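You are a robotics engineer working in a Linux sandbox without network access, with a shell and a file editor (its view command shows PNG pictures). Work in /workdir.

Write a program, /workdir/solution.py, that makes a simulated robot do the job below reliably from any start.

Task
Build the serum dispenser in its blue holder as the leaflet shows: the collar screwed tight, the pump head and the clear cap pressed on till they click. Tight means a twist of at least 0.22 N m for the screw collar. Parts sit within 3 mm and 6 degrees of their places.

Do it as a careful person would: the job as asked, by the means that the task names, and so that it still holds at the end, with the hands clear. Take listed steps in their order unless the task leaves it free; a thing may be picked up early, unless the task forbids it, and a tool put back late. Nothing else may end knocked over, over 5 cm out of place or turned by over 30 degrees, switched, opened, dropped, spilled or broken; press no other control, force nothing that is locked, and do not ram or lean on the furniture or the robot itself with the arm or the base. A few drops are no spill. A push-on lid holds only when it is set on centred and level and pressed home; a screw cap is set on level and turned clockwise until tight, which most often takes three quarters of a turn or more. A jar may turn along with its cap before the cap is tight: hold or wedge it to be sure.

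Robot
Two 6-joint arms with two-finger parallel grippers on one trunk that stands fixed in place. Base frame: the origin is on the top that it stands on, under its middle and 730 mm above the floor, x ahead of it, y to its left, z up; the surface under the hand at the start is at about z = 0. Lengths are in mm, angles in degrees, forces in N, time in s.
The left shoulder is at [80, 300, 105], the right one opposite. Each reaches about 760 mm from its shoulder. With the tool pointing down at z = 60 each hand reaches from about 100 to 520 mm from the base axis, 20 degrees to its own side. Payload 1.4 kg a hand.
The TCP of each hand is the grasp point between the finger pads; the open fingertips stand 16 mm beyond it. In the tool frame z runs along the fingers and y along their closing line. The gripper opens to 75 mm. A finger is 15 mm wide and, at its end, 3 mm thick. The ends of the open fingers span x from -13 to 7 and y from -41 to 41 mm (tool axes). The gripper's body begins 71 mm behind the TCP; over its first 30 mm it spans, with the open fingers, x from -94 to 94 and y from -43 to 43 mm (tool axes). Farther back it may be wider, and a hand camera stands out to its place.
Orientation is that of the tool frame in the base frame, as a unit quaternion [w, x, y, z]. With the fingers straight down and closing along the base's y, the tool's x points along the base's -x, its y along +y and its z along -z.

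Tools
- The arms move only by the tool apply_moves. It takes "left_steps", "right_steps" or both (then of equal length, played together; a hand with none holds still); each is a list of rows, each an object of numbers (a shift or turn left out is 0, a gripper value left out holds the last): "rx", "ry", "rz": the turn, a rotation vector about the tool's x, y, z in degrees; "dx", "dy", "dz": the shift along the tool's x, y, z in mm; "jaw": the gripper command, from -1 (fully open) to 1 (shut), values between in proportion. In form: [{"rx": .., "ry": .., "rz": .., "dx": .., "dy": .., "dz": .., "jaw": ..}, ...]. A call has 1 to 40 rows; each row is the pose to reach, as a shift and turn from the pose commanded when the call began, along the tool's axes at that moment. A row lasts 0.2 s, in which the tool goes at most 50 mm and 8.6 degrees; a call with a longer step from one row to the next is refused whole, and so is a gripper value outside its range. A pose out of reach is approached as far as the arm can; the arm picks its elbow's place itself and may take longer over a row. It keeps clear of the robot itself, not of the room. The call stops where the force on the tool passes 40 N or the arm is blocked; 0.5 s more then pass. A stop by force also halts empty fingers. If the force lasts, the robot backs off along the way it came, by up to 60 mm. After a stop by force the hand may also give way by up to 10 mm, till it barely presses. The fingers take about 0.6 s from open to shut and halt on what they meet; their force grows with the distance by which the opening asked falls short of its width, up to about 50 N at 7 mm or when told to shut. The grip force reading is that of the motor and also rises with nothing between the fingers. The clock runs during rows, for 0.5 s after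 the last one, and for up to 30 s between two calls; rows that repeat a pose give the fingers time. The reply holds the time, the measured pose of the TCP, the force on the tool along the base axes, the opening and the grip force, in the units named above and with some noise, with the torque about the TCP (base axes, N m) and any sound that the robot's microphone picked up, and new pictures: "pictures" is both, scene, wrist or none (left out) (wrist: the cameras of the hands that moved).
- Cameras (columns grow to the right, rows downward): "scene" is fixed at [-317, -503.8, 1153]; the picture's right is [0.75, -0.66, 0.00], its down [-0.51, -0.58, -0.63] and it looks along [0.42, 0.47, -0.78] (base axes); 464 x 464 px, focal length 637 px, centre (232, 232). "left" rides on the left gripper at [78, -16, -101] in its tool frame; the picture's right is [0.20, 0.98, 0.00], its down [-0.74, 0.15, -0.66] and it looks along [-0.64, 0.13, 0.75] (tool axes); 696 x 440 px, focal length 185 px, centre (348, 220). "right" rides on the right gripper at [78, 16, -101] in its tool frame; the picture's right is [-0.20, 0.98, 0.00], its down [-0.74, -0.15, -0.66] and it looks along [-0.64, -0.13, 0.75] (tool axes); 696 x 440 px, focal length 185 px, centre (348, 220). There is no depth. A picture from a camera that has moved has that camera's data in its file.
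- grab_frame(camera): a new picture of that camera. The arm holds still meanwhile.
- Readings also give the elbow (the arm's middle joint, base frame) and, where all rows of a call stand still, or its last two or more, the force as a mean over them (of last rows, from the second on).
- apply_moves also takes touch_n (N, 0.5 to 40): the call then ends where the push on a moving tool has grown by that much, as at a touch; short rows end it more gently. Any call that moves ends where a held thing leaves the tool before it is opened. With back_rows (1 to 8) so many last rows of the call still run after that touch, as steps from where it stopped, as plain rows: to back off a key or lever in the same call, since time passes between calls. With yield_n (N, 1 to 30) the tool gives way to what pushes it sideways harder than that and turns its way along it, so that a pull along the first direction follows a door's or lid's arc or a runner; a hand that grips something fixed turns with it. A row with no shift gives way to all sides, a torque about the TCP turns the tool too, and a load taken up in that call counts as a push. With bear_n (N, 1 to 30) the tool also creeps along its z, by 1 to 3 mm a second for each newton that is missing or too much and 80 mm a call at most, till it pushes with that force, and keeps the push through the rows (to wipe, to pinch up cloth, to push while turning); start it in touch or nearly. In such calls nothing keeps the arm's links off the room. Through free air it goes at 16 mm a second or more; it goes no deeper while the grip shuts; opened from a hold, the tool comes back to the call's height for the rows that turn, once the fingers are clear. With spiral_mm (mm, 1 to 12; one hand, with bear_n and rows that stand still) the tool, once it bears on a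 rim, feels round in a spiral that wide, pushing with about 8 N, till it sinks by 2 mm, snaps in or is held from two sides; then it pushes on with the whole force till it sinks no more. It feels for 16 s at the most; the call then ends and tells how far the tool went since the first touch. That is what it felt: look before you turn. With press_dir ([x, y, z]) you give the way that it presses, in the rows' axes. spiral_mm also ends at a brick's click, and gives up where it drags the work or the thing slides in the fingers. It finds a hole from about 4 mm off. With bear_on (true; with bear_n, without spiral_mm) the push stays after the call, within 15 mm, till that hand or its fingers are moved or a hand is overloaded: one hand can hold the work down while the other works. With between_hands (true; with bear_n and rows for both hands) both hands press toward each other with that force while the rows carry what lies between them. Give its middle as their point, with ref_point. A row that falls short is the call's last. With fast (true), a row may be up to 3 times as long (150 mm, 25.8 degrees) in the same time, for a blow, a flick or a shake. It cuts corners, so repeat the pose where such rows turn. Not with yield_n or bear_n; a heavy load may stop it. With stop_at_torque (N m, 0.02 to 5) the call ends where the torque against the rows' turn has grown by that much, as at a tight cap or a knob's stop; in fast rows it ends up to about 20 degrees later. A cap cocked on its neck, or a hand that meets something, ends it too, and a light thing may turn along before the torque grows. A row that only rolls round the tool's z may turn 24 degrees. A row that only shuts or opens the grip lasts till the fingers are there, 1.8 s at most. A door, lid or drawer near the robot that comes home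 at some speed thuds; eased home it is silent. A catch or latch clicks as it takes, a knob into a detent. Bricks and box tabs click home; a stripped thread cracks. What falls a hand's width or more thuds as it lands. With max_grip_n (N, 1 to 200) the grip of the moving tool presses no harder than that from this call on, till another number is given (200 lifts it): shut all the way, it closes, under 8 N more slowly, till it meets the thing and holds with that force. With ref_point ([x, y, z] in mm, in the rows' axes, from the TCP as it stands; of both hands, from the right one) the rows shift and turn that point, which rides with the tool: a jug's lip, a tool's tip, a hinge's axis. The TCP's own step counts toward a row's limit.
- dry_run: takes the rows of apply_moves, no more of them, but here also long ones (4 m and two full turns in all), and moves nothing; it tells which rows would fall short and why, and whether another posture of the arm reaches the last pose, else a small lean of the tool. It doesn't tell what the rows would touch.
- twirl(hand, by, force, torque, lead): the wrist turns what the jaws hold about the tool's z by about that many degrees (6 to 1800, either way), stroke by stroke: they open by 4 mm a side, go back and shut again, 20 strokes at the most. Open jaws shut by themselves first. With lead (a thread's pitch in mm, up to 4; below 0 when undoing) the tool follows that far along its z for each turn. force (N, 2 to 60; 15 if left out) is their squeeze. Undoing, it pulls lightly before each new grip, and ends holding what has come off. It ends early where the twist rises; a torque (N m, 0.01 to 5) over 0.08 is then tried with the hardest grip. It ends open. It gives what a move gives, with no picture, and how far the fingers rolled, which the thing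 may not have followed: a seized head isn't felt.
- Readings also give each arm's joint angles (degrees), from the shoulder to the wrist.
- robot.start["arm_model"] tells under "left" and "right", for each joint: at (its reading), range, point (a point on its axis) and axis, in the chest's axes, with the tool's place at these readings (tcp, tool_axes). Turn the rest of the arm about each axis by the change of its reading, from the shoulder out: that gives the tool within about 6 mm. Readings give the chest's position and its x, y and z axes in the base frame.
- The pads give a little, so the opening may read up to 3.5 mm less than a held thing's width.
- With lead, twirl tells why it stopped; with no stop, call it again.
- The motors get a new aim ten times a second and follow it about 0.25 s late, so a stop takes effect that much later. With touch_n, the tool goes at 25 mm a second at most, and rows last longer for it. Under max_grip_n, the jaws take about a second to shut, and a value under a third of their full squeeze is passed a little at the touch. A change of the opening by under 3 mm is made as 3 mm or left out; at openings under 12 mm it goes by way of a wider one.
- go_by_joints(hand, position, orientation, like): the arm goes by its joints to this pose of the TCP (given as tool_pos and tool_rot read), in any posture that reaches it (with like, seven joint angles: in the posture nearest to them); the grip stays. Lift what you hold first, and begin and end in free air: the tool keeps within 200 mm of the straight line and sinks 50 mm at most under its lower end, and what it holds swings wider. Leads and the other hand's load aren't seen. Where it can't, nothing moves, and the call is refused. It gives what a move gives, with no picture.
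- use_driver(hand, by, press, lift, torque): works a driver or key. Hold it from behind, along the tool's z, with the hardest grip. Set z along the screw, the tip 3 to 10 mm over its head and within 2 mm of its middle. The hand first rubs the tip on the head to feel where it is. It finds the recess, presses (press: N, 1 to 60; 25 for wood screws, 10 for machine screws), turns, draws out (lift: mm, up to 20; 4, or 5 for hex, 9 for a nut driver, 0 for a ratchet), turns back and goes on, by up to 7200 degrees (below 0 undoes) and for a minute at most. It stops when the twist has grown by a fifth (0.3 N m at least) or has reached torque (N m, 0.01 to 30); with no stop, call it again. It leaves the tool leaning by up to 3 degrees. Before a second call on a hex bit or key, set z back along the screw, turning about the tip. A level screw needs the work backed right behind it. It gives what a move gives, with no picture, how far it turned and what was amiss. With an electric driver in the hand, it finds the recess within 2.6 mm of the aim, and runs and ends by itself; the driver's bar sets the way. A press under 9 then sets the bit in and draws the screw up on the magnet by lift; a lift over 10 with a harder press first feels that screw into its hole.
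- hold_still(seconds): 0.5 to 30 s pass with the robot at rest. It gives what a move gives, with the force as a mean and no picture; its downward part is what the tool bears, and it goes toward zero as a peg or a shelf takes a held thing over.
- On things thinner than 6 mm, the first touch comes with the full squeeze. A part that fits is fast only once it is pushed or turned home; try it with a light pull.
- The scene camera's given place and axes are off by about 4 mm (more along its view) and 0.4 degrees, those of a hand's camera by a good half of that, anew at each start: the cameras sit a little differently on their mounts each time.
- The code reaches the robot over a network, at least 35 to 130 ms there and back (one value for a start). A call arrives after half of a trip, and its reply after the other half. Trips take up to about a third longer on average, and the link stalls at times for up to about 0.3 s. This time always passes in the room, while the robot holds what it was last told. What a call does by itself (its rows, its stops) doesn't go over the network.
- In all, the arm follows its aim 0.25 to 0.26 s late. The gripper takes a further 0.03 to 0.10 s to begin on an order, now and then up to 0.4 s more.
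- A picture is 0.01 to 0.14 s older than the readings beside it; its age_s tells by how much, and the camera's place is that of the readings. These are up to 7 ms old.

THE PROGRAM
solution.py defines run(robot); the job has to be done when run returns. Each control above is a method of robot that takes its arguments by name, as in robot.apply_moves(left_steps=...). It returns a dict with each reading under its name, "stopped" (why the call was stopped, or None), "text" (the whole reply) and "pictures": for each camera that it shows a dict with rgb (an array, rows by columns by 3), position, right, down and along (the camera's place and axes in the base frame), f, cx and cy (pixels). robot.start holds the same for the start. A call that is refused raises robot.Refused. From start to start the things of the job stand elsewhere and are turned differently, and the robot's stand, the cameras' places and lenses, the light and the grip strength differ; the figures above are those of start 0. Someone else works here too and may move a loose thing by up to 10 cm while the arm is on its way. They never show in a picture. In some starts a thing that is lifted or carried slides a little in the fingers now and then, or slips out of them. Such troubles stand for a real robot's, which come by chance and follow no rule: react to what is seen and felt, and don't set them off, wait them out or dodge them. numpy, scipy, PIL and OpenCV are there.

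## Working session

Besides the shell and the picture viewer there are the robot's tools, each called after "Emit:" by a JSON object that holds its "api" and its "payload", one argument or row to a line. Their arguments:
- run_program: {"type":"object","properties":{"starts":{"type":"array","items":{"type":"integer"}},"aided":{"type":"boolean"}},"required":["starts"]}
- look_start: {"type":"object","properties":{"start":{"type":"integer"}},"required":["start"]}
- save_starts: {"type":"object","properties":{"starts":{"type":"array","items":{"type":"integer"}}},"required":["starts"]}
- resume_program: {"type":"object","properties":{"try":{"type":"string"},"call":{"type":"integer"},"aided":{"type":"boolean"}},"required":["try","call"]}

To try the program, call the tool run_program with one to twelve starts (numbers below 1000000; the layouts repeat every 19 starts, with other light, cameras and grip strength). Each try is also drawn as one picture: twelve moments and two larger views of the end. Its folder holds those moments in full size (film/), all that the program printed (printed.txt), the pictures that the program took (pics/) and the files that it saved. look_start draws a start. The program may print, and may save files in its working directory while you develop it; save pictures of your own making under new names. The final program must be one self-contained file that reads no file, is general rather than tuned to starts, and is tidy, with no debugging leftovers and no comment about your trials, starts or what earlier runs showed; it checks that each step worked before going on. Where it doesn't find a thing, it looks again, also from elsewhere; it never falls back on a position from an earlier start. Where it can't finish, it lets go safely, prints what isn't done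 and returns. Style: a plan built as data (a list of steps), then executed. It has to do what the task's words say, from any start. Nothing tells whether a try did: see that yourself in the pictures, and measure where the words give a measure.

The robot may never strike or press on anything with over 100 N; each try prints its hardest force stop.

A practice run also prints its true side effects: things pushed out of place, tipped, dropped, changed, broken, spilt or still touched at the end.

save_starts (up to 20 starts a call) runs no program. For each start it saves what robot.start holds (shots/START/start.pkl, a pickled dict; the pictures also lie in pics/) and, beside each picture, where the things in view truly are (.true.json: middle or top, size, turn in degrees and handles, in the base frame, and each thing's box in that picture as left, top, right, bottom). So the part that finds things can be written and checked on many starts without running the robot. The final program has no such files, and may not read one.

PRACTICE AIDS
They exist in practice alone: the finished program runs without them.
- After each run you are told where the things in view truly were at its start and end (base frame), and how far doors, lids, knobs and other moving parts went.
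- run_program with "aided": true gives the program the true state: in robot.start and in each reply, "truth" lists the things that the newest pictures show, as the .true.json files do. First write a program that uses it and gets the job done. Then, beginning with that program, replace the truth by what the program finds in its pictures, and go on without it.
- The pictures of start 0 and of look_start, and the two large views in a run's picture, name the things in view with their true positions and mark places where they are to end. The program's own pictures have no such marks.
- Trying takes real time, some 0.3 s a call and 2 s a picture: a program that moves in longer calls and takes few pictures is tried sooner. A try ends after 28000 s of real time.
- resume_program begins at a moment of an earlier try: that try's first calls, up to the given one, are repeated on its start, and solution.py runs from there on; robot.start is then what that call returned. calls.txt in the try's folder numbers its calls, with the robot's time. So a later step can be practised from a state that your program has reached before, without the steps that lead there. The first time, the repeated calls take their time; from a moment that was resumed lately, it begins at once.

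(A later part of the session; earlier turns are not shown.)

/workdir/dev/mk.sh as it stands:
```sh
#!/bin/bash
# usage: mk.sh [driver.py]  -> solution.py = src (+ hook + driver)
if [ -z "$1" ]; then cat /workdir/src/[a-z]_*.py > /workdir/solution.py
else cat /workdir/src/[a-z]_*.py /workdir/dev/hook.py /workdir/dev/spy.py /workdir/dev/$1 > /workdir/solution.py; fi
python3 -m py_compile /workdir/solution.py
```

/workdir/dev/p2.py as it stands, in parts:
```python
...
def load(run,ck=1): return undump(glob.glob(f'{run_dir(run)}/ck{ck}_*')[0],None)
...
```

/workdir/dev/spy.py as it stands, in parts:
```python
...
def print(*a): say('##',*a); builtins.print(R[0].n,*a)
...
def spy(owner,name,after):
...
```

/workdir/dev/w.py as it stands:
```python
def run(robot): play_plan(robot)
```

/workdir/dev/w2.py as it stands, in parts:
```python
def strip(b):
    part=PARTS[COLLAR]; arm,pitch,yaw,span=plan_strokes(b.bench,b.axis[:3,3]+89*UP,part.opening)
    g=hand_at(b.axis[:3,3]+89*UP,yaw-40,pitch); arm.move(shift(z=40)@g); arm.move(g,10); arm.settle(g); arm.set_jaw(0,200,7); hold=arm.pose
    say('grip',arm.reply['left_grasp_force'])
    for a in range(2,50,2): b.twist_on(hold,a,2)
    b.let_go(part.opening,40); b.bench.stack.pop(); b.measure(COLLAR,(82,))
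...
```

Emit:
{"api": "run_program", "payload": {
  "starts": [114,115,116,117,118,119,120,121,122,123,124,125]
}}

```text
start 114: the program ran to its end; ended at 876 s after 472 calls; force stops 0; side effects: none; picture: runs/041_start114/film.png
truly, at the start (base frame, mm): square outer case middle [242.0, 213.0, 41.0], turned -89.0 degrees; serum cartridge middle [118.0, 113.0, 44.0], turned 7.0 degrees; pump insert middle [361.0, 222.0, 23.0], turned 62.0 degrees; return spring middle [393.0, 171.0, 6.0], turned -150.0 degrees; screw collar middle [144.0, -23.0, 15.0], turned -16.0 degrees; pump head middle [175.0, 184.0, 13.0], turned 78.0 degrees; clear cap middle [277.0, -43.0, 21.0], turned 34.0 degrees; yellow hose plug middle [289.0, -185.0, 7.0], turned 180.0 degrees; black hose plug middle [243.0, -185.0, 7.0], turned 180.0 degrees; white hose plug middle [197.0, -185.0, 7.0], turned 180.0 degrees; pump stand middle [230.0, 290.0, 7.0], turned -90.0 degrees; red hose plug middle [151.0, -185.0, 7.0], turned 180.0 degrees; serum dispenser leaflet middle [523.0, 107.0, 133.0], turned -89.0 degrees; hose chart middle [547.0, -550.0, 114.0], turned -90.0 degrees
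truly, at the end (base frame, mm): square outer case middle [250.0, 100.0, 51.0], turned -179.0 degrees; screw collar middle [250.0, 100.0, 97.0], turned 3.0 degrees; pump head middle [250.0, 100.0, 131.0], turned 139.0 degrees; clear cap middle [250.0, 100.0, 128.0], turned 57.0 degrees; pump stand middle [230.0, 290.0, 7.0], turned -90.0 degrees; black hose plug middle [243.0, -185.0, 7.0], turned 180.0 degrees; yellow hose plug middle [289.0, -185.0, 7.0], turned 180.0 degrees; white hose plug middle [197.0, -185.0, 7.0], turned 180.0 degrees; red hose plug middle [151.0, -185.0, 7.0], turned 180.0 degrees; hose chart middle [547.0, -550.0, 114.0], turned -90.0 degrees; serum dispenser leaflet middle [523.0, 107.0, 133.0], turned -89.0 degrees
Done: find the holder and the parts.
Done: stand the case in the holder.
Done: push the cartridge into the case.
Done: press the pump insert into the cartridge.
Done: set the collar on the case's neck.
Done: screw the collar tight.
Done: set the spring over the pump's stem.
Done: press the pump head on till it clicks.
Done: press the cap on till it clicks.
Done: take the hands clear.

start 115: the program ran to its end; ended at 944 s after 478 calls; force stops 0; side effects: none; picture: runs/041_start115/film.png
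truly, at the start (base frame, mm): square outer case middle [388.0, 78.0, 41.0], turned 54.0 degrees; serum cartridge middle [410.0, -61.0, 44.0], turned 174.0 degrees; pump insert middle [114.0, 127.0, 23.0], turned -38.0 degrees; return spring middle [430.0, 8.0, 6.0], turned -123.0 degrees; screw collar middle [138.0, 22.0, 15.0], turned 52.0 degrees; pump head middle [206.0, 18.0, 13.0], turned 125.0 degrees; clear cap middle [156.0, -62.0, 21.0], turned -29.0 degrees; yellow hose plug middle [339.0, -285.0, 7.0], turned 180.0 degrees; black hose plug middle [293.0, -285.0, 7.0], turned 180.0 degrees; pump stand middle [280.0, 190.0, 7.0], turned -90.0 degrees; serum dispenser leaflet middle [572.0, -19.0, 133.0], turned -92.0 degrees
truly, at the end (base frame, mm): square outer case middle [300.0, 0.0, 51.0], turned 0.0 degrees; pump insert middle [301.0, 0.0, 111.0], turned -70.0 degrees; return spring middle [301.0, 1.0, 120.0], turned -119.0 degrees; screw collar middle [300.0, 0.0, 97.0], turned 18.0 degrees; pump head middle [301.0, 0.0, 131.0], turned 102.0 degrees; clear cap middle [300.0, 0.0, 128.0], turned -49.0 degrees; white hose plug middle [247.0, -285.0, 7.0], turned 180.0 degrees; red hose plug middle [201.0, -285.0, 7.0], turned 180.0 degrees; black hose plug middle [293.0, -285.0, 7.0], turned 180.0 degrees; yellow hose plug middle [339.0, -285.0, 7.0], turned 180.0 degrees; pump stand middle [280.0, 190.0, 7.0], turned -90.0 degrees; hose chart middle [597.0, -650.0, 114.0], turned -90.0 degrees
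Done: find the holder and the parts.
Done: stand the case in the holder.
Done: push the cartridge into the case.
Done: press the pump insert into the cartridge.
Done: set the collar on the case's neck.
Done: screw the collar tight.
Done: set the spring over the pump's stem.
Done: press the pump head on till it clicks.
Done: press the cap on till it clicks.
Done: take the hands clear.

start 116: the program ran to its end; ended at 972 s after 517 calls; force stops 0; side effects: none; picture: runs/041_start116/film.png
truly, at the start (base frame, mm): square outer case middle [241.0, -112.0, 41.0], turned 166.0 degrees; serum cartridge middle [190.0, -7.0, 44.0], turned -76.0 degrees; pump insert middle [381.0, 175.0, 23.0], turned -82.0 degrees; return spring middle [303.0, -111.0, 6.0], turned -69.0 degrees; screw collar middle [398.0, -15.0, 15.0], turned 21.0 degrees; pump head middle [348.0, -140.0, 13.0], turned 169.0 degrees; clear cap middle [247.0, 119.0, 21.0], turned -89.0 degrees; yellow hose plug middle [339.0, -285.0, 7.0], turned 180.0 degrees; black hose plug middle [293.0, -285.0, 7.0], turned 180.0 degrees; pump stand middle [280.0, 190.0, 7.0], turned -90.0 degrees; white hose plug middle [247.0, -285.0, 7.0], turned 180.0 degrees; red hose plug middle [201.0, -285.0, 7.0], turned 180.0 degrees; serum dispenser leaflet middle [551.0, 76.0, 133.0], turned -94.0 degrees
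truly, at the end (base frame, mm): square outer case middle [300.0, 0.0, 51.0], turned -179.0 degrees; serum cartridge middle [300.0, 0.0, 58.0], turned -89.0 degrees; pump insert middle [300.0, -1.0, 111.0], turned -109.0 degrees; return spring middle [301.0, 0.0, 120.0], turned -57.0 degrees; screw collar middle [300.0, 0.0, 97.0], turned 48.0 degrees; pump head middle [300.0, -1.0, 131.0], turned -169.0 degrees; clear cap middle [300.0, 0.0, 128.0], turned -104.0 degrees; white hose plug middle [247.0, -285.0, 7.0], turned 180.0 degrees; black hose plug middle [293.0, -285.0, 7.0], turned 180.0 degrees; red hose plug middle [201.0, -285.0, 7.0], turned 180.0 degrees; yellow hose plug middle [339.0, -285.0, 7.0], turned 180.0 degrees; pump stand middle [280.0, 190.0, 7.0], turned -90.0 degrees; hose chart middle [597.0, -650.0, 114.0], turned -90.0 degrees
Done: find the holder and the parts.
Done: stand the case in the holder.
Done: push the cartridge into the case.
Done: press the pump insert into the cartridge.
Trying again: the collar was not where it had been.
Done: set the collar on the case's neck.
Done: screw the collar tight.
Done: set the spring over the pump's stem.
Done: press the pump head on till it clicks.
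Done: press the cap on till it clicks.
Done: take the hands clear.

start 117: the program ran to its end; ended at 1002 s after 500 calls; force stops 0; side effects: none; picture: runs/041_start117/film.png
truly, at the start (base frame, mm): square outer case middle [319.0, 289.0, 41.0], turned -23.0 degrees; serum cartridge middle [425.0, -31.0, 44.0], turned -170.0 degrees; pump insert middle [378.0, 174.0, 23.0], turned -101.0 degrees; screw collar middle [224.0, 266.0, 15.0], turned -8.0 degrees; pump head middle [247.0, 134.0, 13.0], turned 107.0 degrees; clear cap middle [397.0, -161.0, 21.0], turned -140.0 degrees; yellow hose plug middle [339.0, -285.0, 7.0], turned 180.0 degrees; black hose plug middle [293.0, -285.0, 7.0], turned 180.0 degrees; pump stand middle [280.0, 190.0, 7.0], turned -90.0 degrees; white hose plug middle [247.0, -285.0, 7.0], turned 180.0 degrees; red hose plug middle [201.0, -285.0, 7.0], turned 180.0 degrees; serum dispenser leaflet middle [578.0, -43.0, 133.0], turned -91.0 degrees
truly, at the end (base frame, mm): square outer case middle [300.0, 0.0, 51.0], turned -90.0 degrees; pump insert middle [300.0, 0.0, 111.0], turned -132.0 degrees; return spring middle [301.0, 1.0, 120.0], turned 61.0 degrees; screw collar middle [300.0, 0.0, 97.0], turned -94.0 degrees; clear cap middle [300.0, 0.0, 128.0], turned -110.0 degrees; white hose plug middle [247.0, -285.0, 7.0], turned 180.0 degrees; black hose plug middle [293.0, -285.0, 7.0], turned 180.0 degrees; red hose plug middle [201.0, -285.0, 7.0], turned 180.0 degrees; yellow hose plug middle [339.0, -285.0, 7.0], turned 180.0 degrees; pump stand middle [280.0, 190.0, 7.0], turned -90.0 degrees; hose chart middle [597.0, -650.0, 114.0], turned -90.0 degrees
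Done: find the holder and the parts.
Done: stand the case in the holder.
Done: push the cartridge into the case.
Done: press the pump insert into the cartridge.
Done: set the collar on the case's neck.
Done: screw the collar tight.
Done: set the spring over the pump's stem.
Done: press the pump head on till it clicks.
Done: press the cap on till it clicks.
Done: take the hands clear.

start 118: the program ran to its end; ended at 996 s after 525 calls; force stops 0; side effects: none; picture: runs/041_start118/film.png
truly, at the start (base frame, mm): square outer case middle [144.0, 125.0, 41.0], turned 175.0 degrees; serum cartridge middle [179.0, -66.0, 44.0], turned 44.0 degrees; pump insert middle [205.0, 153.0, 23.0], turned 52.0 degrees; return spring middle [366.0, -188.0, 6.0], turned -172.0 degrees; screw collar middle [304.0, 188.0, 15.0], turned 122.0 degrees; pump head middle [83.0, 30.0, 13.0], turned 59.0 degrees; clear cap middle [247.0, -104.0, 21.0], turned -164.0 degrees; yellow hose plug middle [289.0, -235.0, 7.0], turned 180.0 degrees; black hose plug middle [243.0, -235.0, 7.0], turned 180.0 degrees; white hose plug middle [197.0, -235.0, 7.0], turned 180.0 degrees; pump stand middle [230.0, 240.0, 7.0], turned -90.0 degrees; serum dispenser leaflet middle [530.0, 128.0, 133.0], turned -90.0 degrees; hose chart middle [547.0, -600.0, 114.0], turned -90.0 degrees
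truly, at the end (base frame, mm): square outer case middle [250.0, 50.0, 51.0], turned 179.0 degrees; pump insert middle [250.0, 50.0, 111.0], turned 13.0 degrees; screw collar middle [250.0, 50.0, 97.0], turned 81.0 degrees; pump head middle [250.0, 50.0, 131.0], turned 153.0 degrees; clear cap middle [250.0, 50.0, 128.0], turned -159.0 degrees; pump stand middle [230.0, 240.0, 7.0], turned -90.0 degrees; black hose plug middle [243.0, -235.0, 7.0], turned 180.0 degrees; yellow hose plug middle [289.0, -235.0, 7.0], turned 180.0 degrees; white hose plug middle [197.0, -235.0, 7.0], turned 180.0 degrees; red hose plug middle [151.0, -235.0, 7.0], turned 180.0 degrees; hose chart middle [547.0, -600.0, 114.0], turned -90.0 degrees; serum dispenser leaflet middle [530.0, 128.0, 133.0], turned -90.0 degrees
Done: find the holder and the parts.
Done: stand the case in the holder.
Trying again: the cartridge has slipped out of the fingers.
Done: push the cartridge into the case.
Done: press the pump insert into the cartridge.
Done: set the collar on the case's neck.
Done: screw the collar tight.
Done: set the spring over the pump's stem.
Done: press the pump head on till it clicks.
Done: press the cap on till it clicks.
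Done: take the hands clear.

start 119: the program ran to its end; ended at 961 s after 499 calls; force stops 0; side effects: none; picture: runs/041_start119/film.png
truly, at the start (base frame, mm): square outer case middle [315.0, 245.0, 41.0], turned -132.0 degrees; serum cartridge middle [212.0, -85.0, 44.0], turned -160.0 degrees; pump insert middle [127.0, -20.0, 23.0], turned -95.0 degrees; return spring middle [338.0, -132.0, 6.0], turned -29.0 degrees; screw collar middle [201.0, 93.0, 15.0], turned -9.0 degrees; pump head middle [55.0, 56.0, 13.0], turned -110.0 degrees; clear cap middle [349.0, 101.0, 21.0], turned -36.0 degrees; yellow hose plug middle [289.0, -285.0, 7.0], turned 180.0 degrees; black hose plug middle [243.0, -285.0, 7.0], turned 180.0 degrees; pump stand middle [230.0, 190.0, 7.0], turned -90.0 degrees; white hose plug middle [197.0, -285.0, 7.0], turned 180.0 degrees; serum dispenser leaflet middle [511.0, 4.0, 133.0], turned -88.0 degrees; red hose plug middle [151.0, -285.0, 7.0], turned 180.0 degrees
truly, at the end (base frame, mm): square outer case middle [250.0, 0.0, 51.0], turned 179.0 degrees; pump insert middle [250.0, 0.0, 111.0], turned -76.0 degrees; screw collar middle [250.0, 0.0, 97.0], turned -29.0 degrees; pump head middle [250.0, 0.0, 131.0], turned -36.0 degrees; clear cap middle [250.0, 0.0, 128.0], turned -59.0 degrees; black hose plug middle [243.0, -285.0, 7.0], turned 180.0 degrees; yellow hose plug middle [289.0, -285.0, 7.0], turned 180.0 degrees; white hose plug middle [197.0, -285.0, 7.0], turned 180.0 degrees; red hose plug middle [151.0, -285.0, 7.0], turned 180.0 degrees; hose chart middle [547.0, -650.0, 114.0], turned -90.0 degrees
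Done: find the holder and the parts.
Done: stand the case in the holder.
Done: push the cartridge into the case.
Done: press the pump insert into the cartridge.
Done: set the collar on the case's neck.
Done: screw the collar tight.
Trying again: the spring was not where it had been.
Done: set the spring over the pump's stem.
Done: press the pump head on till it clicks.
Done: press the cap on till it clicks.
Done: take the hands clear.

start 120: the program ran to its end; ended at 1182 s after 582 calls; force stops 0; side effects: none; picture: runs/041_start120/film.png
truly, at the start (base frame, mm): square outer case middle [348.0, -3.0, 41.0], turned 68.0 degrees; serum cartridge middle [73.0, 152.0, 44.0], turned -86.0 degrees; pump insert middle [97.0, 35.0, 23.0], turned -124.0 degrees; return spring middle [260.0, -50.0, 6.0], turned 67.0 degrees; screw collar middle [199.0, -46.0, 15.0], turned 129.0 degrees; pump head middle [302.0, -95.0, 13.0], turned -4.0 degrees; clear cap middle [198.0, 133.0, 21.0], turned -86.0 degrees; yellow hose plug middle [289.0, -235.0, 7.0], turned 180.0 degrees; black hose plug middle [243.0, -235.0, 7.0], turned 180.0 degrees; white hose plug middle [197.0, -235.0, 7.0], turned 180.0 degrees; red hose plug middle [151.0, -235.0, 7.0], turned 180.0 degrees; pump stand middle [230.0, 240.0, 7.0], turned -90.0 degrees; serum dispenser leaflet middle [513.0, 64.0, 133.0], turned -96.0 degrees; hose chart middle [547.0, -600.0, 114.0], turned -90.0 degrees
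truly, at the end (base frame, mm): square outer case middle [250.0, 50.0, 51.0], turned 89.0 degrees; pump insert middle [250.0, 50.0, 111.0], turned 150.0 degrees; screw collar middle [250.0, 50.0, 97.0], turned 125.0 degrees; pump head middle [250.0, 50.0, 131.0], turned 4.0 degrees; clear cap middle [250.0, 50.0, 128.0], turned -97.0 degrees; pump stand middle [230.0, 240.0, 7.0], turned -90.0 degrees; black hose plug middle [243.0, -235.0, 7.0], turned 180.0 degrees; yellow hose plug middle [289.0, -235.0, 7.0], turned 180.0 degrees; white hose plug middle [197.0, -235.0, 7.0], turned 180.0 degrees; red hose plug middle [151.0, -235.0, 7.0], turned 180.0 degrees; hose chart middle [547.0, -600.0, 114.0], turned -90.0 degrees; serum dispenser leaflet middle [513.0, 64.0, 133.0], turned -96.0 degrees
Done: find the holder and the parts.
Trying again: the case has slipped out of the fingers.
Done: stand the case in the holder.
Done: push the cartridge into the case.
Trying again: the pump insert was not where it had been.
Done: press the pump insert into the cartridge.
Done: set the collar on the case's neck.
Done: screw the collar tight.
Done: set the spring over the pump's stem.
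Done: press the pump head on till it clicks.
Done: press the cap on till it clicks.
Done: take the hands clear.

start 121: the program ran to its end; ended at 1044 s after 581 calls; force stops 0; side effects: none; picture: runs/041_start121/film.png
truly, at the start (base frame, mm): square outer case middle [355.0, 355.0, 41.0], turned -46.0 degrees; serum cartridge middle [164.0, 143.0, 44.0], turned 137.0 degrees; pump insert middle [240.0, -10.0, 23.0], turned -77.0 degrees; return spring middle [399.0, 25.0, 6.0], turned 28.0 degrees; screw collar middle [254.0, -84.0, 15.0], turned 179.0 degrees; pump head middle [379.0, -98.0, 13.0], turned 90.0 degrees; clear cap middle [148.0, -106.0, 21.0], turned -32.0 degrees; yellow hose plug middle [339.0, -185.0, 7.0], turned 180.0 degrees; black hose plug middle [293.0, -185.0, 7.0], turned 180.0 degrees; pump stand middle [280.0, 290.0, 7.0], turned -90.0 degrees; serum dispenser leaflet middle [537.0, 126.0, 133.0], turned -90.0 degrees; red hose plug middle [201.0, -185.0, 7.0], turned 180.0 degrees; hose chart middle [597.0, -550.0, 114.0], turned -90.0 degrees
truly, at the end (base frame, mm): square outer case middle [300.0, 100.0, 51.0], turned -89.0 degrees; pump insert middle [301.0, 99.0, 111.0], turned -56.0 degrees; screw collar middle [300.0, 100.0, 97.0], turned -166.0 degrees; pump head middle [301.0, 99.0, 132.0], turned 104.0 degrees; clear cap middle [300.0, 100.0, 128.0], turned 6.0 degrees; pump stand middle [280.0, 290.0, 7.0], turned -90.0 degrees; white hose plug middle [247.0, -185.0, 7.0], turned 180.0 degrees; red hose plug middle [201.0, -185.0, 7.0], turned 180.0 degrees; black hose plug middle [293.0, -185.0, 7.0], turned 180.0 degrees; yellow hose plug middle [339.0, -185.0, 7.0],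 turned 180.0 degrees; hose chart middle [597.0, -550.0, 114.0], turned -90.0 degrees; serum dispenser leaflet middle [537.0, 126.0, 133.0], turned -90.0 degrees
Done: find the holder and the parts.
Done: stand the case in the holder.
Done: push the cartridge into the case.
Done: press the pump insert into the cartridge.
Done: set the collar on the case's neck.
Done: screw the collar tight.
Trying again: the spring was not where it had been.
Done: set the spring over the pump's stem.
Done: press the pump head on till it clicks.
Done: press the cap on till it clicks.
Done: take the hands clear.

start 122: the program ran to its end; ended at 970 s after 487 calls; force stops 0; side effects: none; picture: runs/041_start122/film.png
truly, at the start (base frame, mm): square outer case middle [371.0, 305.0, 41.0], turned -96.0 degrees; serum cartridge middle [102.0, 172.0, 44.0], turned -171.0 degrees; pump insert middle [280.0, 190.0, 23.0], turned -126.0 degrees; return spring middle [385.0, 222.0, 6.0], turned 3.0 degrees; screw collar middle [241.0, -107.0, 15.0], turned 168.0 degrees; pump head middle [360.0, -48.0, 13.0], turned 99.0 degrees; clear cap middle [123.0, 12.0, 21.0], turned -11.0 degrees; yellow hose plug middle [339.0, -185.0, 7.0], turned 180.0 degrees; black hose plug middle [293.0, -185.0, 7.0], turned 180.0 degrees; pump stand middle [280.0, 290.0, 7.0], turned -90.0 degrees; red hose plug middle [201.0, -185.0, 7.0], turned 180.0 degrees; serum dispenser leaflet middle [534.0, 49.0, 133.0], turned -94.0 degrees; hose chart middle [597.0, -550.0, 114.0], turned -90.0 degrees
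truly, at the end (base frame, mm): square outer case middle [300.0, 100.0, 51.0], turned -90.0 degrees; screw collar middle [300.0, 100.0, 97.0], turned -173.0 degrees; pump head middle [300.0, 100.0, 131.0], turned 108.0 degrees; clear cap middle [300.0, 100.0, 128.0], turned -13.0 degrees; pump stand middle [280.0, 290.0, 7.0], turned -90.0 degrees; white hose plug middle [247.0, -185.0, 7.0], turned 180.0 degrees; red hose plug middle [201.0, -185.0, 7.0], turned 180.0 degrees; black hose plug middle [293.0, -185.0, 7.0], turned 180.0 degrees; yellow hose plug middle [339.0, -185.0, 7.0], turned 180.0 degrees; hose chart middle [597.0, -550.0, 114.0], turned -90.0 degrees; serum dispenser leaflet middle [534.0, 49.0, 133.0], turned -94.0 degrees
Done: find the holder and the parts.
Done: stand the case in the holder.
Done: push the cartridge into the case.
Done: press the pump insert into the cartridge.
Done: set the collar on the case's neck.
Done: screw the collar tight.
Done: set the spring over the pump's stem.
Done: press the pump head on till it clicks.
Done: press the cap on till it clicks.
Done: take the hands clear.

start 123: the program ran to its end; ended at 1040 s after 564 calls; force stops 0; side effects: none; picture: runs/041_start123/film.png
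truly, at the start (base frame, mm): square outer case middle [310.0, -29.0, 41.0], turned 176.0 degrees; serum cartridge middle [333.0, 166.0, 44.0], turned -136.0 degrees; screw collar middle [202.0, -80.0, 15.0], turned 35.0 degrees; pump head middle [275.0, -89.0, 13.0], turned 148.0 degrees; clear cap middle [167.0, 7.0, 21.0], turned -4.0 degrees; yellow hose plug middle [289.0, -235.0, 7.0], turned 180.0 degrees; black hose plug middle [243.0, -235.0, 7.0], turned 180.0 degrees; white hose plug middle [197.0, -235.0, 7.0], turned 180.0 degrees; pump stand middle [230.0, 240.0, 7.0], turned -90.0 degrees; serum dispenser leaflet middle [509.0, 0.0, 133.0], turned -85.0 degrees; hose chart middle [547.0, -600.0, 114.0], turned -90.0 degrees
truly, at the end (base frame, mm): square outer case middle [251.0, 50.0, 51.0], turned -180.0 degrees; pump insert middle [251.0, 49.0, 111.0], turned 37.0 degrees; screw collar middle [251.0, 50.0, 97.0], turned 43.0 degrees; pump head middle [251.0, 49.0, 131.0], turned 157.0 degrees; clear cap middle [251.0, 50.0, 128.0], turned 3.0 degrees; pump stand middle [230.0, 240.0, 7.0], turned -90.0 degrees; black hose plug middle [243.0, -235.0, 7.0], turned 180.0 degrees; white hose plug middle [197.0, -235.0, 7.0], turned 180.0 degrees; yellow hose plug middle [289.0, -235.0, 7.0], turned 180.0 degrees; red hose plug middle [151.0, -235.0, 7.0], turned 180.0 degrees; hose chart middle [547.0, -600.0, 114.0], turned -90.0 degrees
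Done: find the holder and the parts.
Trying again: the case has slid to the fingertips.
Done: stand the case in the holder.
Done: push the cartridge into the case.
Done: press the pump insert into the cartridge.
Done: set the collar on the case's neck.
Done: screw the collar tight.
Done: set the spring over the pump's stem.
Done: press the pump head on till it clicks.
Done: press the cap on till it clicks.
Done: take the hands clear.

start 124: the program ran to its end; ended at 984 s after 532 calls; force stops 0; side effects: none; picture: runs/041_start124/film.png
truly, at the start (base frame, mm): square outer case middle [199.0, -107.0, 41.0], turned 136.0 degrees; serum cartridge middle [382.0, 363.0, 44.0], turned -68.0 degrees; pump insert middle [390.0, 171.0, 23.0], turned -65.0 degrees; return spring middle [288.0, 344.0, 6.0], turned -133.0 degrees; screw collar middle [300.0, -120.0, 15.0], turned -91.0 degrees; pump head middle [322.0, -56.0, 13.0], turned 97.0 degrees; clear cap middle [254.0, -17.0, 21.0], turned 52.0 degrees; yellow hose plug middle [339.0, -185.0, 7.0], turned 180.0 degrees; black hose plug middle [293.0, -185.0, 7.0], turned 180.0 degrees; pump stand middle [280.0, 290.0, 7.0], turned -90.0 degrees; white hose plug middle [247.0, -185.0, 7.0], turned 180.0 degrees; serum dispenser leaflet middle [553.0, 141.0, 133.0], turned -98.0 degrees; red hose plug middle [201.0, -185.0, 7.0], turned 180.0 degrees; hose chart middle [597.0, -550.0, 114.0], turned -90.0 degrees
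truly, at the end (base frame, mm): square outer case middle [301.0, 99.0, 51.0], turned 180.0 degrees; pump insert middle [301.0, 99.0, 111.0], turned -83.0 degrees; screw collar middle [301.0, 99.0, 97.0], turned -89.0 degrees; pump head middle [301.0, 99.0, 131.0], turned 111.0 degrees; clear cap middle [301.0, 99.0, 128.0], turned 98.0 degrees; pump stand middle [280.0, 290.0, 7.0], turned -90.0 degrees; white hose plug middle [247.0, -185.0, 7.0], turned 180.0 degrees; black hose plug middle [293.0, -185.0, 7.0], turned 180.0 degrees; red hose plug middle [201.0, -185.0, 7.0], turned 180.0 degrees; yellow hose plug middle [339.0, -185.0, 7.0], turned 180.0 degrees; hose chart middle [597.0, -550.0, 114.0], turned -90.0 degrees; serum dispenser leaflet middle [553.0, 141.0, 133.0], turned -98.0 degrees
Done: find the holder and the parts.
Done: stand the case in the holder.
Done: push the cartridge into the case.
Done: press the pump insert into the cartridge.
Done: set the collar on the case's neck.
Done: screw the collar tight.
Done: set the spring over the pump's stem.
Done: press the pump head on till it clicks.
Trying again: the cap was not where it had been.
Done: press the cap on till it clicks.
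Done: take the hands clear.

start 125: the program ran to its end; ended at 788 s after 453 calls; force stops 0; side effects: none; picture: runs/041_start125/film.png
truly, at the start (base frame, mm): square outer case middle [248.0, 250.0, 41.0], turned 14.0 degrees; serum cartridge middle [391.0, 341.0, 44.0], turned -90.0 degrees; pump insert middle [313.0, 363.0, 23.0], turned -12.0 degrees; return spring middle [136.0, 512.0, 6.0], turned -73.0 degrees; screw collar middle [123.0, 615.0, 15.0], turned 116.0 degrees; pump head middle [61.0, 516.0, 13.0], turned 40.0 degrees; clear cap middle [348.0, 524.0, 21.0], turned 114.0 degrees; hose chart middle [547.0, -200.0, 114.0], turned -90.0 degrees; yellow hose plug middle [289.0, 165.0, 7.0], turned 180.0 degrees; serum dispenser leaflet middle [529.0, 450.0, 133.0], turned -90.0 degrees; red hose plug middle [151.0, 165.0, 7.0], turned 180.0 degrees; pump stand middle [230.0, 640.0, 7.0], turned -90.0 degrees
truly, at the end (base frame, mm): square outer case middle [250.0, 450.0, 51.0], turned 2.0 degrees; screw collar middle [250.0, 450.0, 97.0], turned 70.0 degrees; pump head middle [249.0, 449.0, 131.0], turned -16.0 degrees; clear cap middle [250.0, 450.0, 128.0], turned 92.0 degrees; yellow hose plug middle [289.0, 165.0, 7.0], turned 180.0 degrees; red hose plug middle [151.0, 165.0, 7.0], turned 180.0 degrees; hose chart middle [547.0, -200.0, 114.0], turned -90.0 degrees; serum dispenser leaflet middle [529.0, 450.0, 133.0], turned -90.0 degrees
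Done: find the holder and the parts.
Done: stand the case in the holder.
Done: push the cartridge into the case.
Done: press the pump insert into the cartridge.
Done: set the collar on the case's neck.
Done: screw the collar tight.
Done: set the spring over the pump's stem.
Done: press the pump head on till it clicks.
Done: press the cap on till it clicks.
Done: take the hands clear.
```

```bash
cd /workdir; cmp solution.py runs/041_start121/solution.py && echo same; ls runs/041_start121 runs/041_start121/film; ls runs/041_start121/pics | tail -12; tail -135 runs/041_start121/calls.txt | awk '{printf "%s:%s:%s ", $1,$2,substr($4,1,1)}'; echo; grep -il "snap\|click" runs/041_start121/calls.txt runs/041_start121/pics/*.json | head; cat runs/041_start121/pics/$(ls runs/041_start121/pics | grep json | tail -1) | head -c 600; echo; grep -h "pump head \[" runs/0{31,39,40}_*/spy.txt | grep -v est | awk -F'[][]' '{split($2,a," "); if (a[3]+0>120 && a[3]+0<140) print a[3]}' | sort | uniq -c
```

```text
same
runs/041_start121:
calls.txt
film
film.png
pics
printed.txt
solution.py

runs/041_start121/film:
00_0s.png
01_28s.png
02_82s.png
03_142s.png
04_185s.png
05_263s.png
06_325s.png
07_450s.png
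08_561s.png
09_706s.png
10_974s.png
11_1044s.png
602_left.json
602_left.png
605_left.json
605_left.png
607_left.json
607_left.png
609_left.json
609_left.png
611_left.json
611_left.png
627_left.json
627_left.png
447:827.4:g 448:831.0:a 449:833.4:a 450:833.4:g 451:836.9:a 452:839.3:a 453:839.3:g 454:842.8:a 455:845.1:a 456:845.2:g 457:848.7:a 458:851.1:a 459:851.1:g 460:854.7:a 461:857.0:a 462:858.0:a 463:859.0:a 464:859.9:a 465:860.9:a 466:861.8:a 467:862.8:a 468:863.8:a 469:864.7:a 470:865.9:a 471:866.8:a 472:867.8:a 473:868.8:a 474:869.7:a 475:870.7:a 476:871.6:a 477:872.7:a 478:873.6:a 479:875.4:a 480:876.9:a 481:878.7:a 482:878.8:g 483:880.5:a 484:882.1:a 485:884.4:a 486:886.8:a 487:889.1:a 488:890.1:a 489:891.1:a 490:892.0:a 491:893.0:a 492:893.9:a 493:894.9:a 494:895.9:a 495:896.8:a 496:897.8:a 497:898.7:a 498:899.7:a 499:900.6:a 500:901.6:a 501:902.5:a 502:903.5:a 503:904.5:a 504:906.0:a 505:907.1:a 506:908.9:a 507:909.0:g 508:911.0:a 509:912.4:a 510:914.7:a 511:917.1:a 512:919.4:a 513:920.4:a 514:921.4:a 515:922.3:a 516:923.3:a 517:924.2:a 518:925.2:a 519:926.1:a 520:927.1:a 521:928.1:a 522:929.0:a 523:930.0:a 524:931.4:a 525:932.5:a 526:934.1:a 527:934.1:g 528:938.5:a 529:941.8:a 530:943.0:a 531:944.6:a 532:945.7:a 533:945.8:g 534:947.7:a 535:947.7:g 536:950.2:a 537:950.3:g 538:952.8:a 539:955.2:a 540:957.5:a 541:959.9:a 542:962.2:a 543:964.8:a 544:964.8:g 545:967.4:a 546:967.4:g 547:973.8:a 548:974.7:a 549:979.1:a 550:980.2:a 551:982.6:a 552:982.7:g 553:989.0:a 554:989.0:g 555:995.0:a 556:997.4:a 557:997.4:g 558:1004.0:a 559:1004.1:g 560:1010.0:a 561:1010.0:g 562:1016.4:a 563:1016.5:g 564:1021.8:a 565:1022.7:a 566:1023.7:a 567:1024.6:a 568:1025.6:a 569:1026.5:a 570:1027.5:a 571:1028.5:a 572:1029.4:a 573:1030.5:a 574:1031.4:a 575:1032.8:a 576:1034.5:a 577:1036.8:a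 578:1036.9:g 579:1038.7:a 580:1042.9:a 581:1043.8:a 
{"position": [206.6, 161.3, 252.2], "right": [0.4362, 0.8982, -0.0544], "down": [0.5095, -0.1968, 0.8376], "along": [0.7417, -0.393, -0.5435], "f": 185.2, "cx": 348.0, "cy": 220.0, "age_s": 0.091}
     35 131.
```

View /workdir/runs/041_start121/film.png

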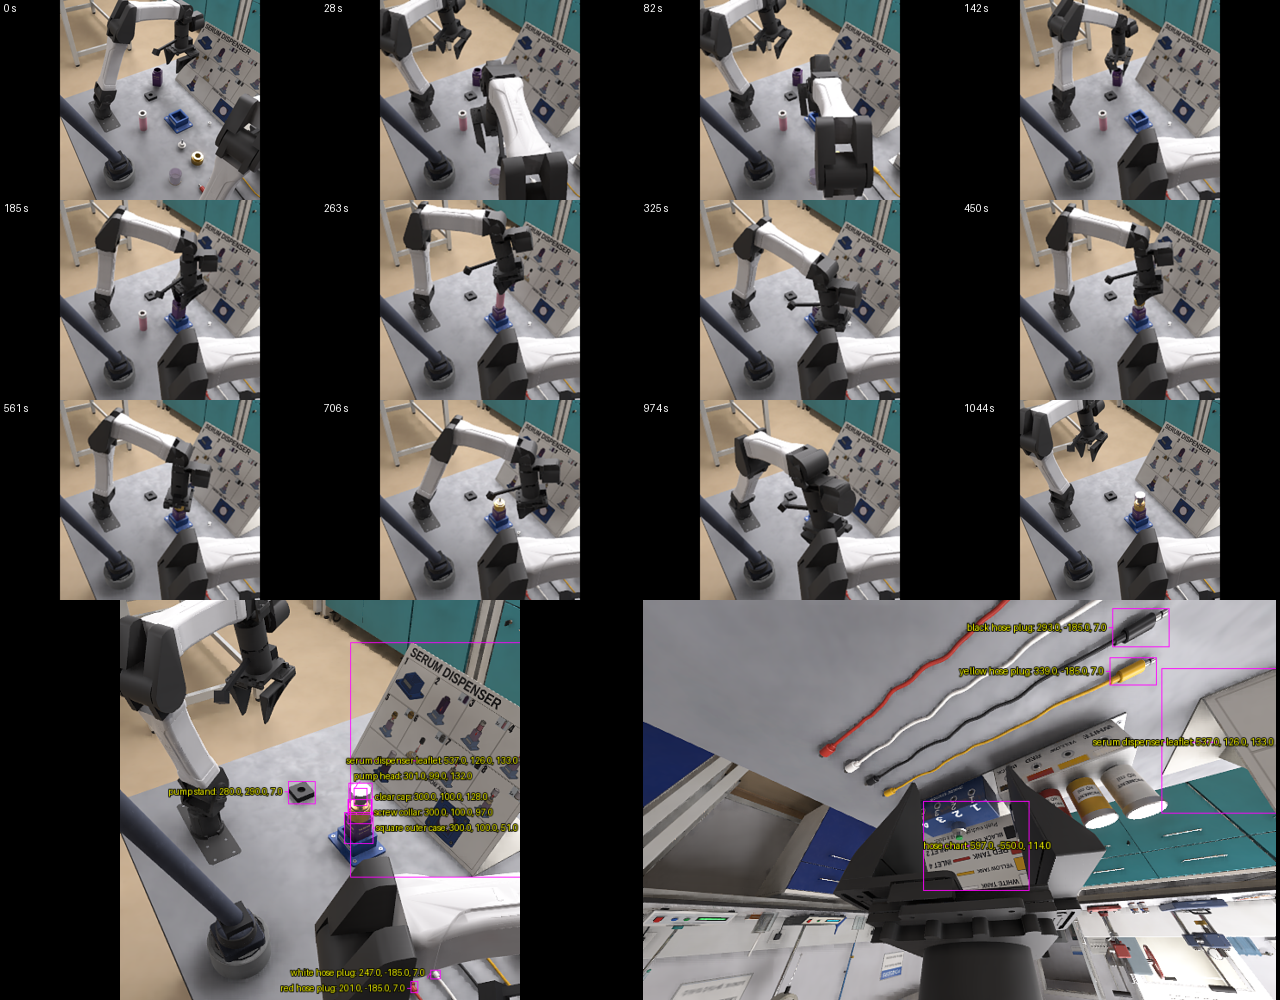

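View /workdir/runs/041_start117/film.png

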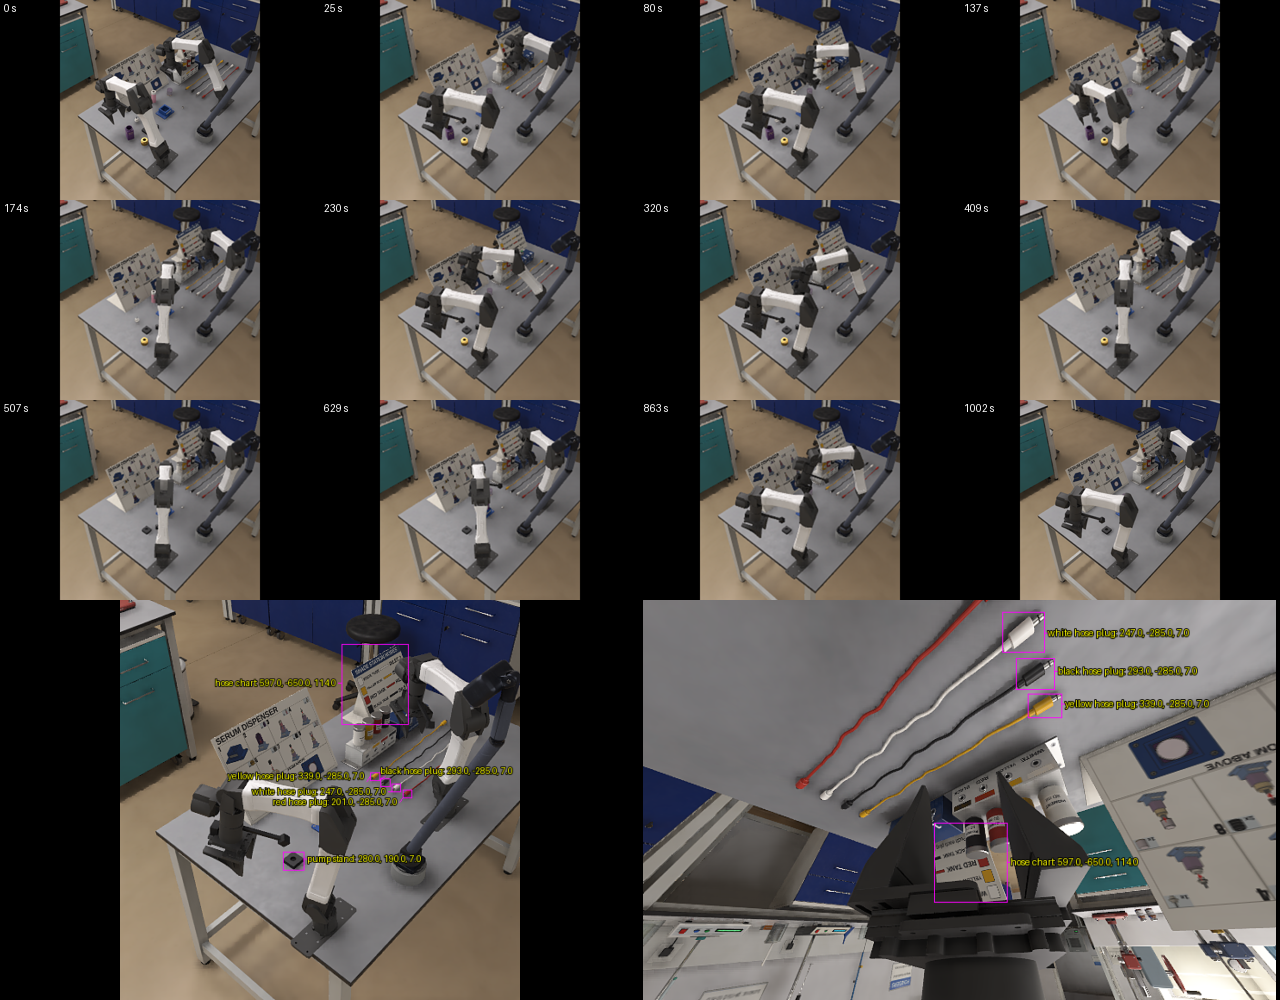

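```bash
cd /workdir; cp solution.py dev/final_041.py; for d in runs/041_*; do python3 - $d <<'E'
import sys
d=sys.argv[1]
s=''.join('g' if 'grab' in l else 'a' for l in open(d+'/calls.txt') if l.strip() and l.split()[0].isdigit())
print(d[9:],[len(x) for x in s.split('g')][-32:])
E
done; grep -h -A0 "feed.*snap" runs/0{39,40}_*/spy.txt | awk '{s=""; for(i=NF-12;i<=NF;i++) s=s" "$i; print $1,s}' | cut -c1-170
cat > solution.py <<'E'
import numpy as np
from scipy.spatial.transform import Rotation
def run(robot):
    r=robot.start
    def show(r): print(r['t'],r['left_tool_pos'],r['left_contact_force'],r['left_gripper_width'],r.get('heard'),r.get('stopped'))
    show(r)
    for k in range(14):
        w,x,y,z=r['left_tool_rot']; d=Rotation.from_quat([x,y,z,w]).as_matrix().T@[0,0,-2.0]
        row=dict(dx=float(d[0]),dy=float(d[1]),dz=float(d[2]))
        r=robot.apply_moves(left_steps=[row,row]); show(r)
        if r['stopped']: break
    w,x,y,z=r['left_tool_rot']; d=Rotation.from_quat([x,y,z,w]).as_matrix().T@[0,0,15.0]
    r=robot.apply_moves(left_steps=[dict(dx=float(d[0]*k),dy=float(d[1]*k),dz=float(d[2]*k)) for k in range(1,7)],pictures='both'); show(r)
    print([t for t in r.get('truth',[]) if 'head' in t['name'] or 'spring' in t['name']])
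E
```

```text
start114 [6, 1, 5, 2, 1, 1, 10, 3, 1, 1, 5, 1, 6, 1, 2, 1, 1, 1, 14, 5, 1, 1, 5, 1, 6, 1, 1, 2, 1, 1, 14, 3]
start115 [1, 1, 1, 1, 13, 87, 5, 1, 1, 6, 1, 5, 2, 1, 9, 5, 1, 1, 4, 1, 5, 2, 13, 3, 1, 1, 5, 1, 5, 2, 13, 3]
start116 [1, 1, 4, 1, 4, 2, 1, 1, 1, 10, 5, 1, 1, 4, 1, 5, 1, 2, 1, 1, 1, 13, 6, 1, 1, 4, 1, 7, 2, 1, 13, 3]
start117 [1, 1, 9, 5, 1, 1, 5, 1, 7, 1, 1, 2, 1, 14, 4, 1, 1, 4, 1, 5, 1, 2, 1, 1, 1, 1, 1, 1, 1, 1, 15, 3]
start118 [6, 1, 1, 4, 1, 4, 2, 1, 1, 9, 7, 1, 1, 5, 1, 5, 2, 1, 1, 1, 13, 5, 1, 1, 6, 1, 6, 2, 1, 1, 15, 3]
start119 [1, 5, 1, 5, 1, 1, 2, 1, 10, 6, 1, 1, 4, 1, 4, 1, 2, 1, 14, 5, 1, 1, 4, 1, 5, 2, 2, 1, 1, 1, 11, 3]
start120 [5, 1, 6, 1, 2, 1, 1, 10, 5, 1, 1, 5, 1, 6, 1, 2, 1, 1, 15, 7, 1, 1, 5, 1, 7, 1, 2, 1, 1, 1, 12, 3]
start121 [5, 1, 1, 5, 1, 6, 1, 2, 2, 2, 2, 2, 2, 2, 2, 2, 22, 24, 19, 5, 1, 1, 6, 1, 5, 1, 2, 1, 1, 1, 14, 3]
start122 [4, 1, 5, 1, 1, 1, 10, 5, 1, 1, 4, 1, 6, 1, 2, 1, 1, 14, 3, 1, 1, 4, 1, 4, 1, 1, 2, 1, 1, 1, 13, 3]
start123 [1, 1, 4, 1, 3, 1, 2, 1, 12, 5, 1, 1, 6, 1, 6, 1, 2, 1, 14, 5, 1, 1, 6, 1, 5, 1, 2, 1, 1, 14, 24, 3]
start124 [1, 6, 1, 6, 1, 2, 1, 1, 12, 4, 1, 4, 1, 1, 1, 1, 4, 1, 1, 6, 1, 6, 1, 2, 1, 1, 1, 1, 1, 1, 11, 3]
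start125 [79, 4, 1, 1, 4, 1, 5, 1, 2, 10, 4, 1, 1, 4, 1, 5, 2, 1, 1, 14, 2, 1, 1, 4, 1, 6, 2, 1, 2, 1, 11, 3]
476  125.6@3/7 125.7@6/8 124.8@8/10 124.5@10/12 120.5@13/13 snap | side [ 2. -0.3] w 20.7awk: cmd. line:1: (FILENAME=- FNR=2) fatal: attempt to access field -11
```

Emit:
{"api": "resume_program", "payload": {
  "try": "041_start121",
  "call": 523,
  "aided": true
}}

```text
start 121: the program ran to its end; ended at 945 s after 15 calls; force stops 0; side effects: none; picture: runs/042_start121/film.png
truly, at the start (base frame, mm): square outer case middle [355.0, 355.0, 41.0], turned -46.0 degrees; serum cartridge middle [164.0, 143.0, 44.0], turned 137.0 degrees; pump insert middle [240.0, -10.0, 23.0], turned -77.0 degrees; return spring middle [399.0, 25.0, 6.0], turned 28.0 degrees; screw collar middle [254.0, -84.0, 15.0], turned 179.0 degrees; pump head middle [379.0, -98.0, 13.0], turned 90.0 degrees; clear cap middle [148.0, -106.0, 21.0], turned -32.0 degrees; yellow hose plug middle [339.0, -185.0, 7.0], turned 180.0 degrees; black hose plug middle [293.0, -185.0, 7.0], turned 180.0 degrees; pump stand middle [280.0, 290.0, 7.0], turned -90.0 degrees; serum dispenser leaflet middle [537.0, 126.0, 133.0], turned -90.0 degrees; red hose plug middle [201.0, -185.0, 7.0], turned 180.0 degrees; hose chart middle [597.0, -550.0, 114.0], turned -90.0 degrees
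truly, at the end (base frame, mm): square outer case middle [300.0, 100.0, 51.0], turned -89.0 degrees; pump insert middle [301.0, 99.0, 111.0], turned -56.0 degrees; screw collar middle [300.0, 100.0, 97.0], turned -167.0 degrees; pump head middle [301.0, 99.0, 131.0], turned 104.0 degrees; clear cap middle [148.0, -106.0, 21.0], turned -32.0 degrees; serum dispenser leaflet middle [537.0, 126.0, 133.0], turned -90.0 degrees; pump stand middle [280.0, 290.0, 7.0], turned -90.0 degrees; white hose plug middle [247.0, -185.0, 7.0], turned 180.0 degrees; red hose plug middle [201.0, -185.0, 7.0], turned 180.0 degrees; black hose plug middle [293.0, -185.0, 7.0], turned 180.0 degrees; yellow hose plug middle [339.0, -185.0, 7.0], turned 180.0 degrees; hose chart middle [597.0, -550.0, 114.0], turned -90.0 degrees
930.0 [302.1, 110.9, 156.7] [-1.5, 0.9, 20.6] 9.3 snap None
930.9 [302.3, 111.5, 156.8] [-1.9, 0.3, 21.5] 9.3 None None
931.9 [302.4, 111.7, 156.6] [-1.0, 1.1, 22.5] 9.3 None None
933.0 [303.0, 111.6, 154.7] [-2.7, 0.3, 21.5] 9.3 None None
933.9 [302.2, 111.7, 154.9] [-1.0, 1.1, 24.5] 9.3 None None
934.9 [301.9, 112.0, 153.3] [-1.2, -0.2, 24.7] 9.3 None None
935.8 [302.6, 111.7, 152.2] [-1.8, 0.6, 25.0] 9.3 None None
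936.8 [302.8, 111.5, 151.8] [-1.3, 1.3, 24.8] 9.3 None None
937.7 [302.4, 111.3, 151.7] [-2.1, 1.7, 25.6] 9.3 None None
938.7 [302.5, 111.0, 151.4] [-1.1, 1.7, 27.2] 9.3 None None
939.6 [302.6, 110.9, 151.3] [-1.7, 0.4, 28.4] 9.3 None None
940.6 [302.7, 111.1, 150.9] [-1.8, 2.4, 29.7] 9.3 None None
941.5 [302.7, 111.1, 150.8] [-1.6, 2.9, 30.2] 9.3 None None
942.5 [302.8, 111.0, 150.8] [-2.0, 3.1, 31.6] 9.3 None None
943.4 [302.8, 111.2, 150.5] [-3.6, 2.7, 32.1] 9.3 None None
945.3 [304.8, 110.4, 174.2] [-1.6, 0.9, -1.6] 9.3 None None
[{'name': 'return spring', 'centre': [301.0, 99.0, 120.0], 'size': [12.0, 12.0, 12.0], 'yaw': 22.0, 'tilt': 1, 'foot_top_z': [114.0, 126.0]}, {'name': 'pump head', 'centre': [301.0, 99.0, 131.0], 'size': [22.0, 22.0, 25.0], 'yaw': 104.0, 'tilt': 1, 'foot_top_z': [118.0, 144.0]}]
```

```bash
cd /workdir; dev/mk.sh w.py; python3 - <<'E'
import json,glob,numpy as np
np.set_printoptions(precision=2,suppress=True)
F=sorted(glob.glob('runs/041_start121/pics/*.json'))
for f in F[-32:-8]:
    j=json.load(open(f)); print(f[-14:],j['position'],j['along'],j['right'])
E
python3 - <<'E'
import glob,re
# how often did the line-up take the "turn" branch many times?
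for d in sorted(glob.glob('/workdir/runs/0[34][0-9]_start*/spy.txt')):
    if d[14:17] not in ('031','039','040'): continue
    T=[(l.split()[0],float(l.split('tilt')[1])) for l in open(d) if 'stack drift' in l and 'tilt' in l]
    big=[t for t in T if t[1]>1.3]
    if big: print(d[14:-8],big)
E
```

```text
/448_left.json [217.0, 155.7, 243.5] [0.6792, -0.3544, -0.6429] [0.4331, 0.9005, -0.0389]
/454_left.json [300.8, -14.9, 150.7] [0.6339, -0.5422, -0.5515] [0.6112, 0.7882, -0.0723]
/456_left.json [300.1, -14.9, 121.4] [0.634, -0.5414, -0.5523] [0.6109, 0.7885, -0.0715]
/458_left.json [300.3, -14.9, 104.4] [0.6362, -0.5433, -0.5478] [0.6105, 0.7887, -0.0731]
/464_left.json [300.6, -15.4, 98.9] [0.6351, -0.5469, -0.5454] [0.614, 0.7859, -0.073]
/466_left.json [301.1, -14.5, 153.5] [0.6356, -0.5466, -0.5451] [0.6136, 0.7862, -0.073]
/474_left.json [207.6, 161.7, 238.8] [0.7431, -0.4159, -0.5243] [0.4412, 0.8936, -0.0837]
/476_left.json [206.1, 165.3, 231.9] [0.7414, -0.4156, -0.5269] [0.4422, 0.8931, -0.0823]
/479_left.json [207.6, 161.2, 238.9] [0.7442, -0.4175, -0.5216] [0.4413, 0.8933, -0.0854]
/482_left.json [207.7, 162.4, 238.1] [0.7432, -0.4178, -0.5227] [0.4392, 0.8939, -0.09]
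/485_left.json [206.9, 160.9, 238.7] [0.7423, -0.4183, -0.5235] [0.44, 0.8935, -0.0901]
/488_left.json [207.2, 162.1, 238.3] [0.7438, -0.4185, -0.5212] [0.4397, 0.8936, -0.0902]
/492_left.json [207.2, 161.7, 238.3] [0.7432, -0.42, -0.5208] [0.4414, 0.8928, -0.0901]
/495_left.json [207.7, 161.9, 238.4] [0.7423, -0.4213, -0.521] [0.4436, 0.8918, -0.089]
/498_left.json [207.4, 160.7, 238.1] [0.7449, -0.417, -0.5208] [0.4377, 0.8946, -0.0904]
/501_left.json [207.8, 161.6, 238.8] [0.7438, -0.4183, -0.5214] [0.4392, 0.8939, -0.0905]
/504_left.json [207.5, 161.4, 238.8] [0.7433, -0.4196, -0.521] [0.4407, 0.8931, -0.0904]
/528_left.json [206.9, 161.7, 255.1] [0.7583, -0.4258, -0.4936] [0.4431, 0.8921, -0.0889]
/553_left.json [214.0, 157.8, 258.4] [0.7047, -0.3859, -0.5954] [0.436, 0.8975, -0.0656]
/574_left.json [217.8, 155.3, 261.3] [0.6839, -0.3713, -0.628] [0.4344, 0.8988, -0.0583]
/580_left.json [115.3, 5.1, 174.7] [0.3423, -0.7574, -0.556] [0.8942, 0.4444, -0.0548]
/582_left.json [115.6, 4.9, 151.8] [0.3419, -0.7593, -0.5537] [0.8943, 0.4438, -0.0564]
/584_left.json [116.1, 4.0, 122.7] [0.3436, -0.7608, -0.5505] [0.8947, 0.4436, -0.0545]
/591_left.json [112.4, 7.3, 110.6] [0.3416, -0.7582, -0.5554] [0.8948, 0.443, -0.0545]
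039_start26 [('268', 1.8)]
039_start27 [('110', 1.4), ('526', 1.4), ('528', 1.5)]
040_start43 [('116', 2.7), ('394', 1.8)]
040_start55 [('480', 1.6)]
```

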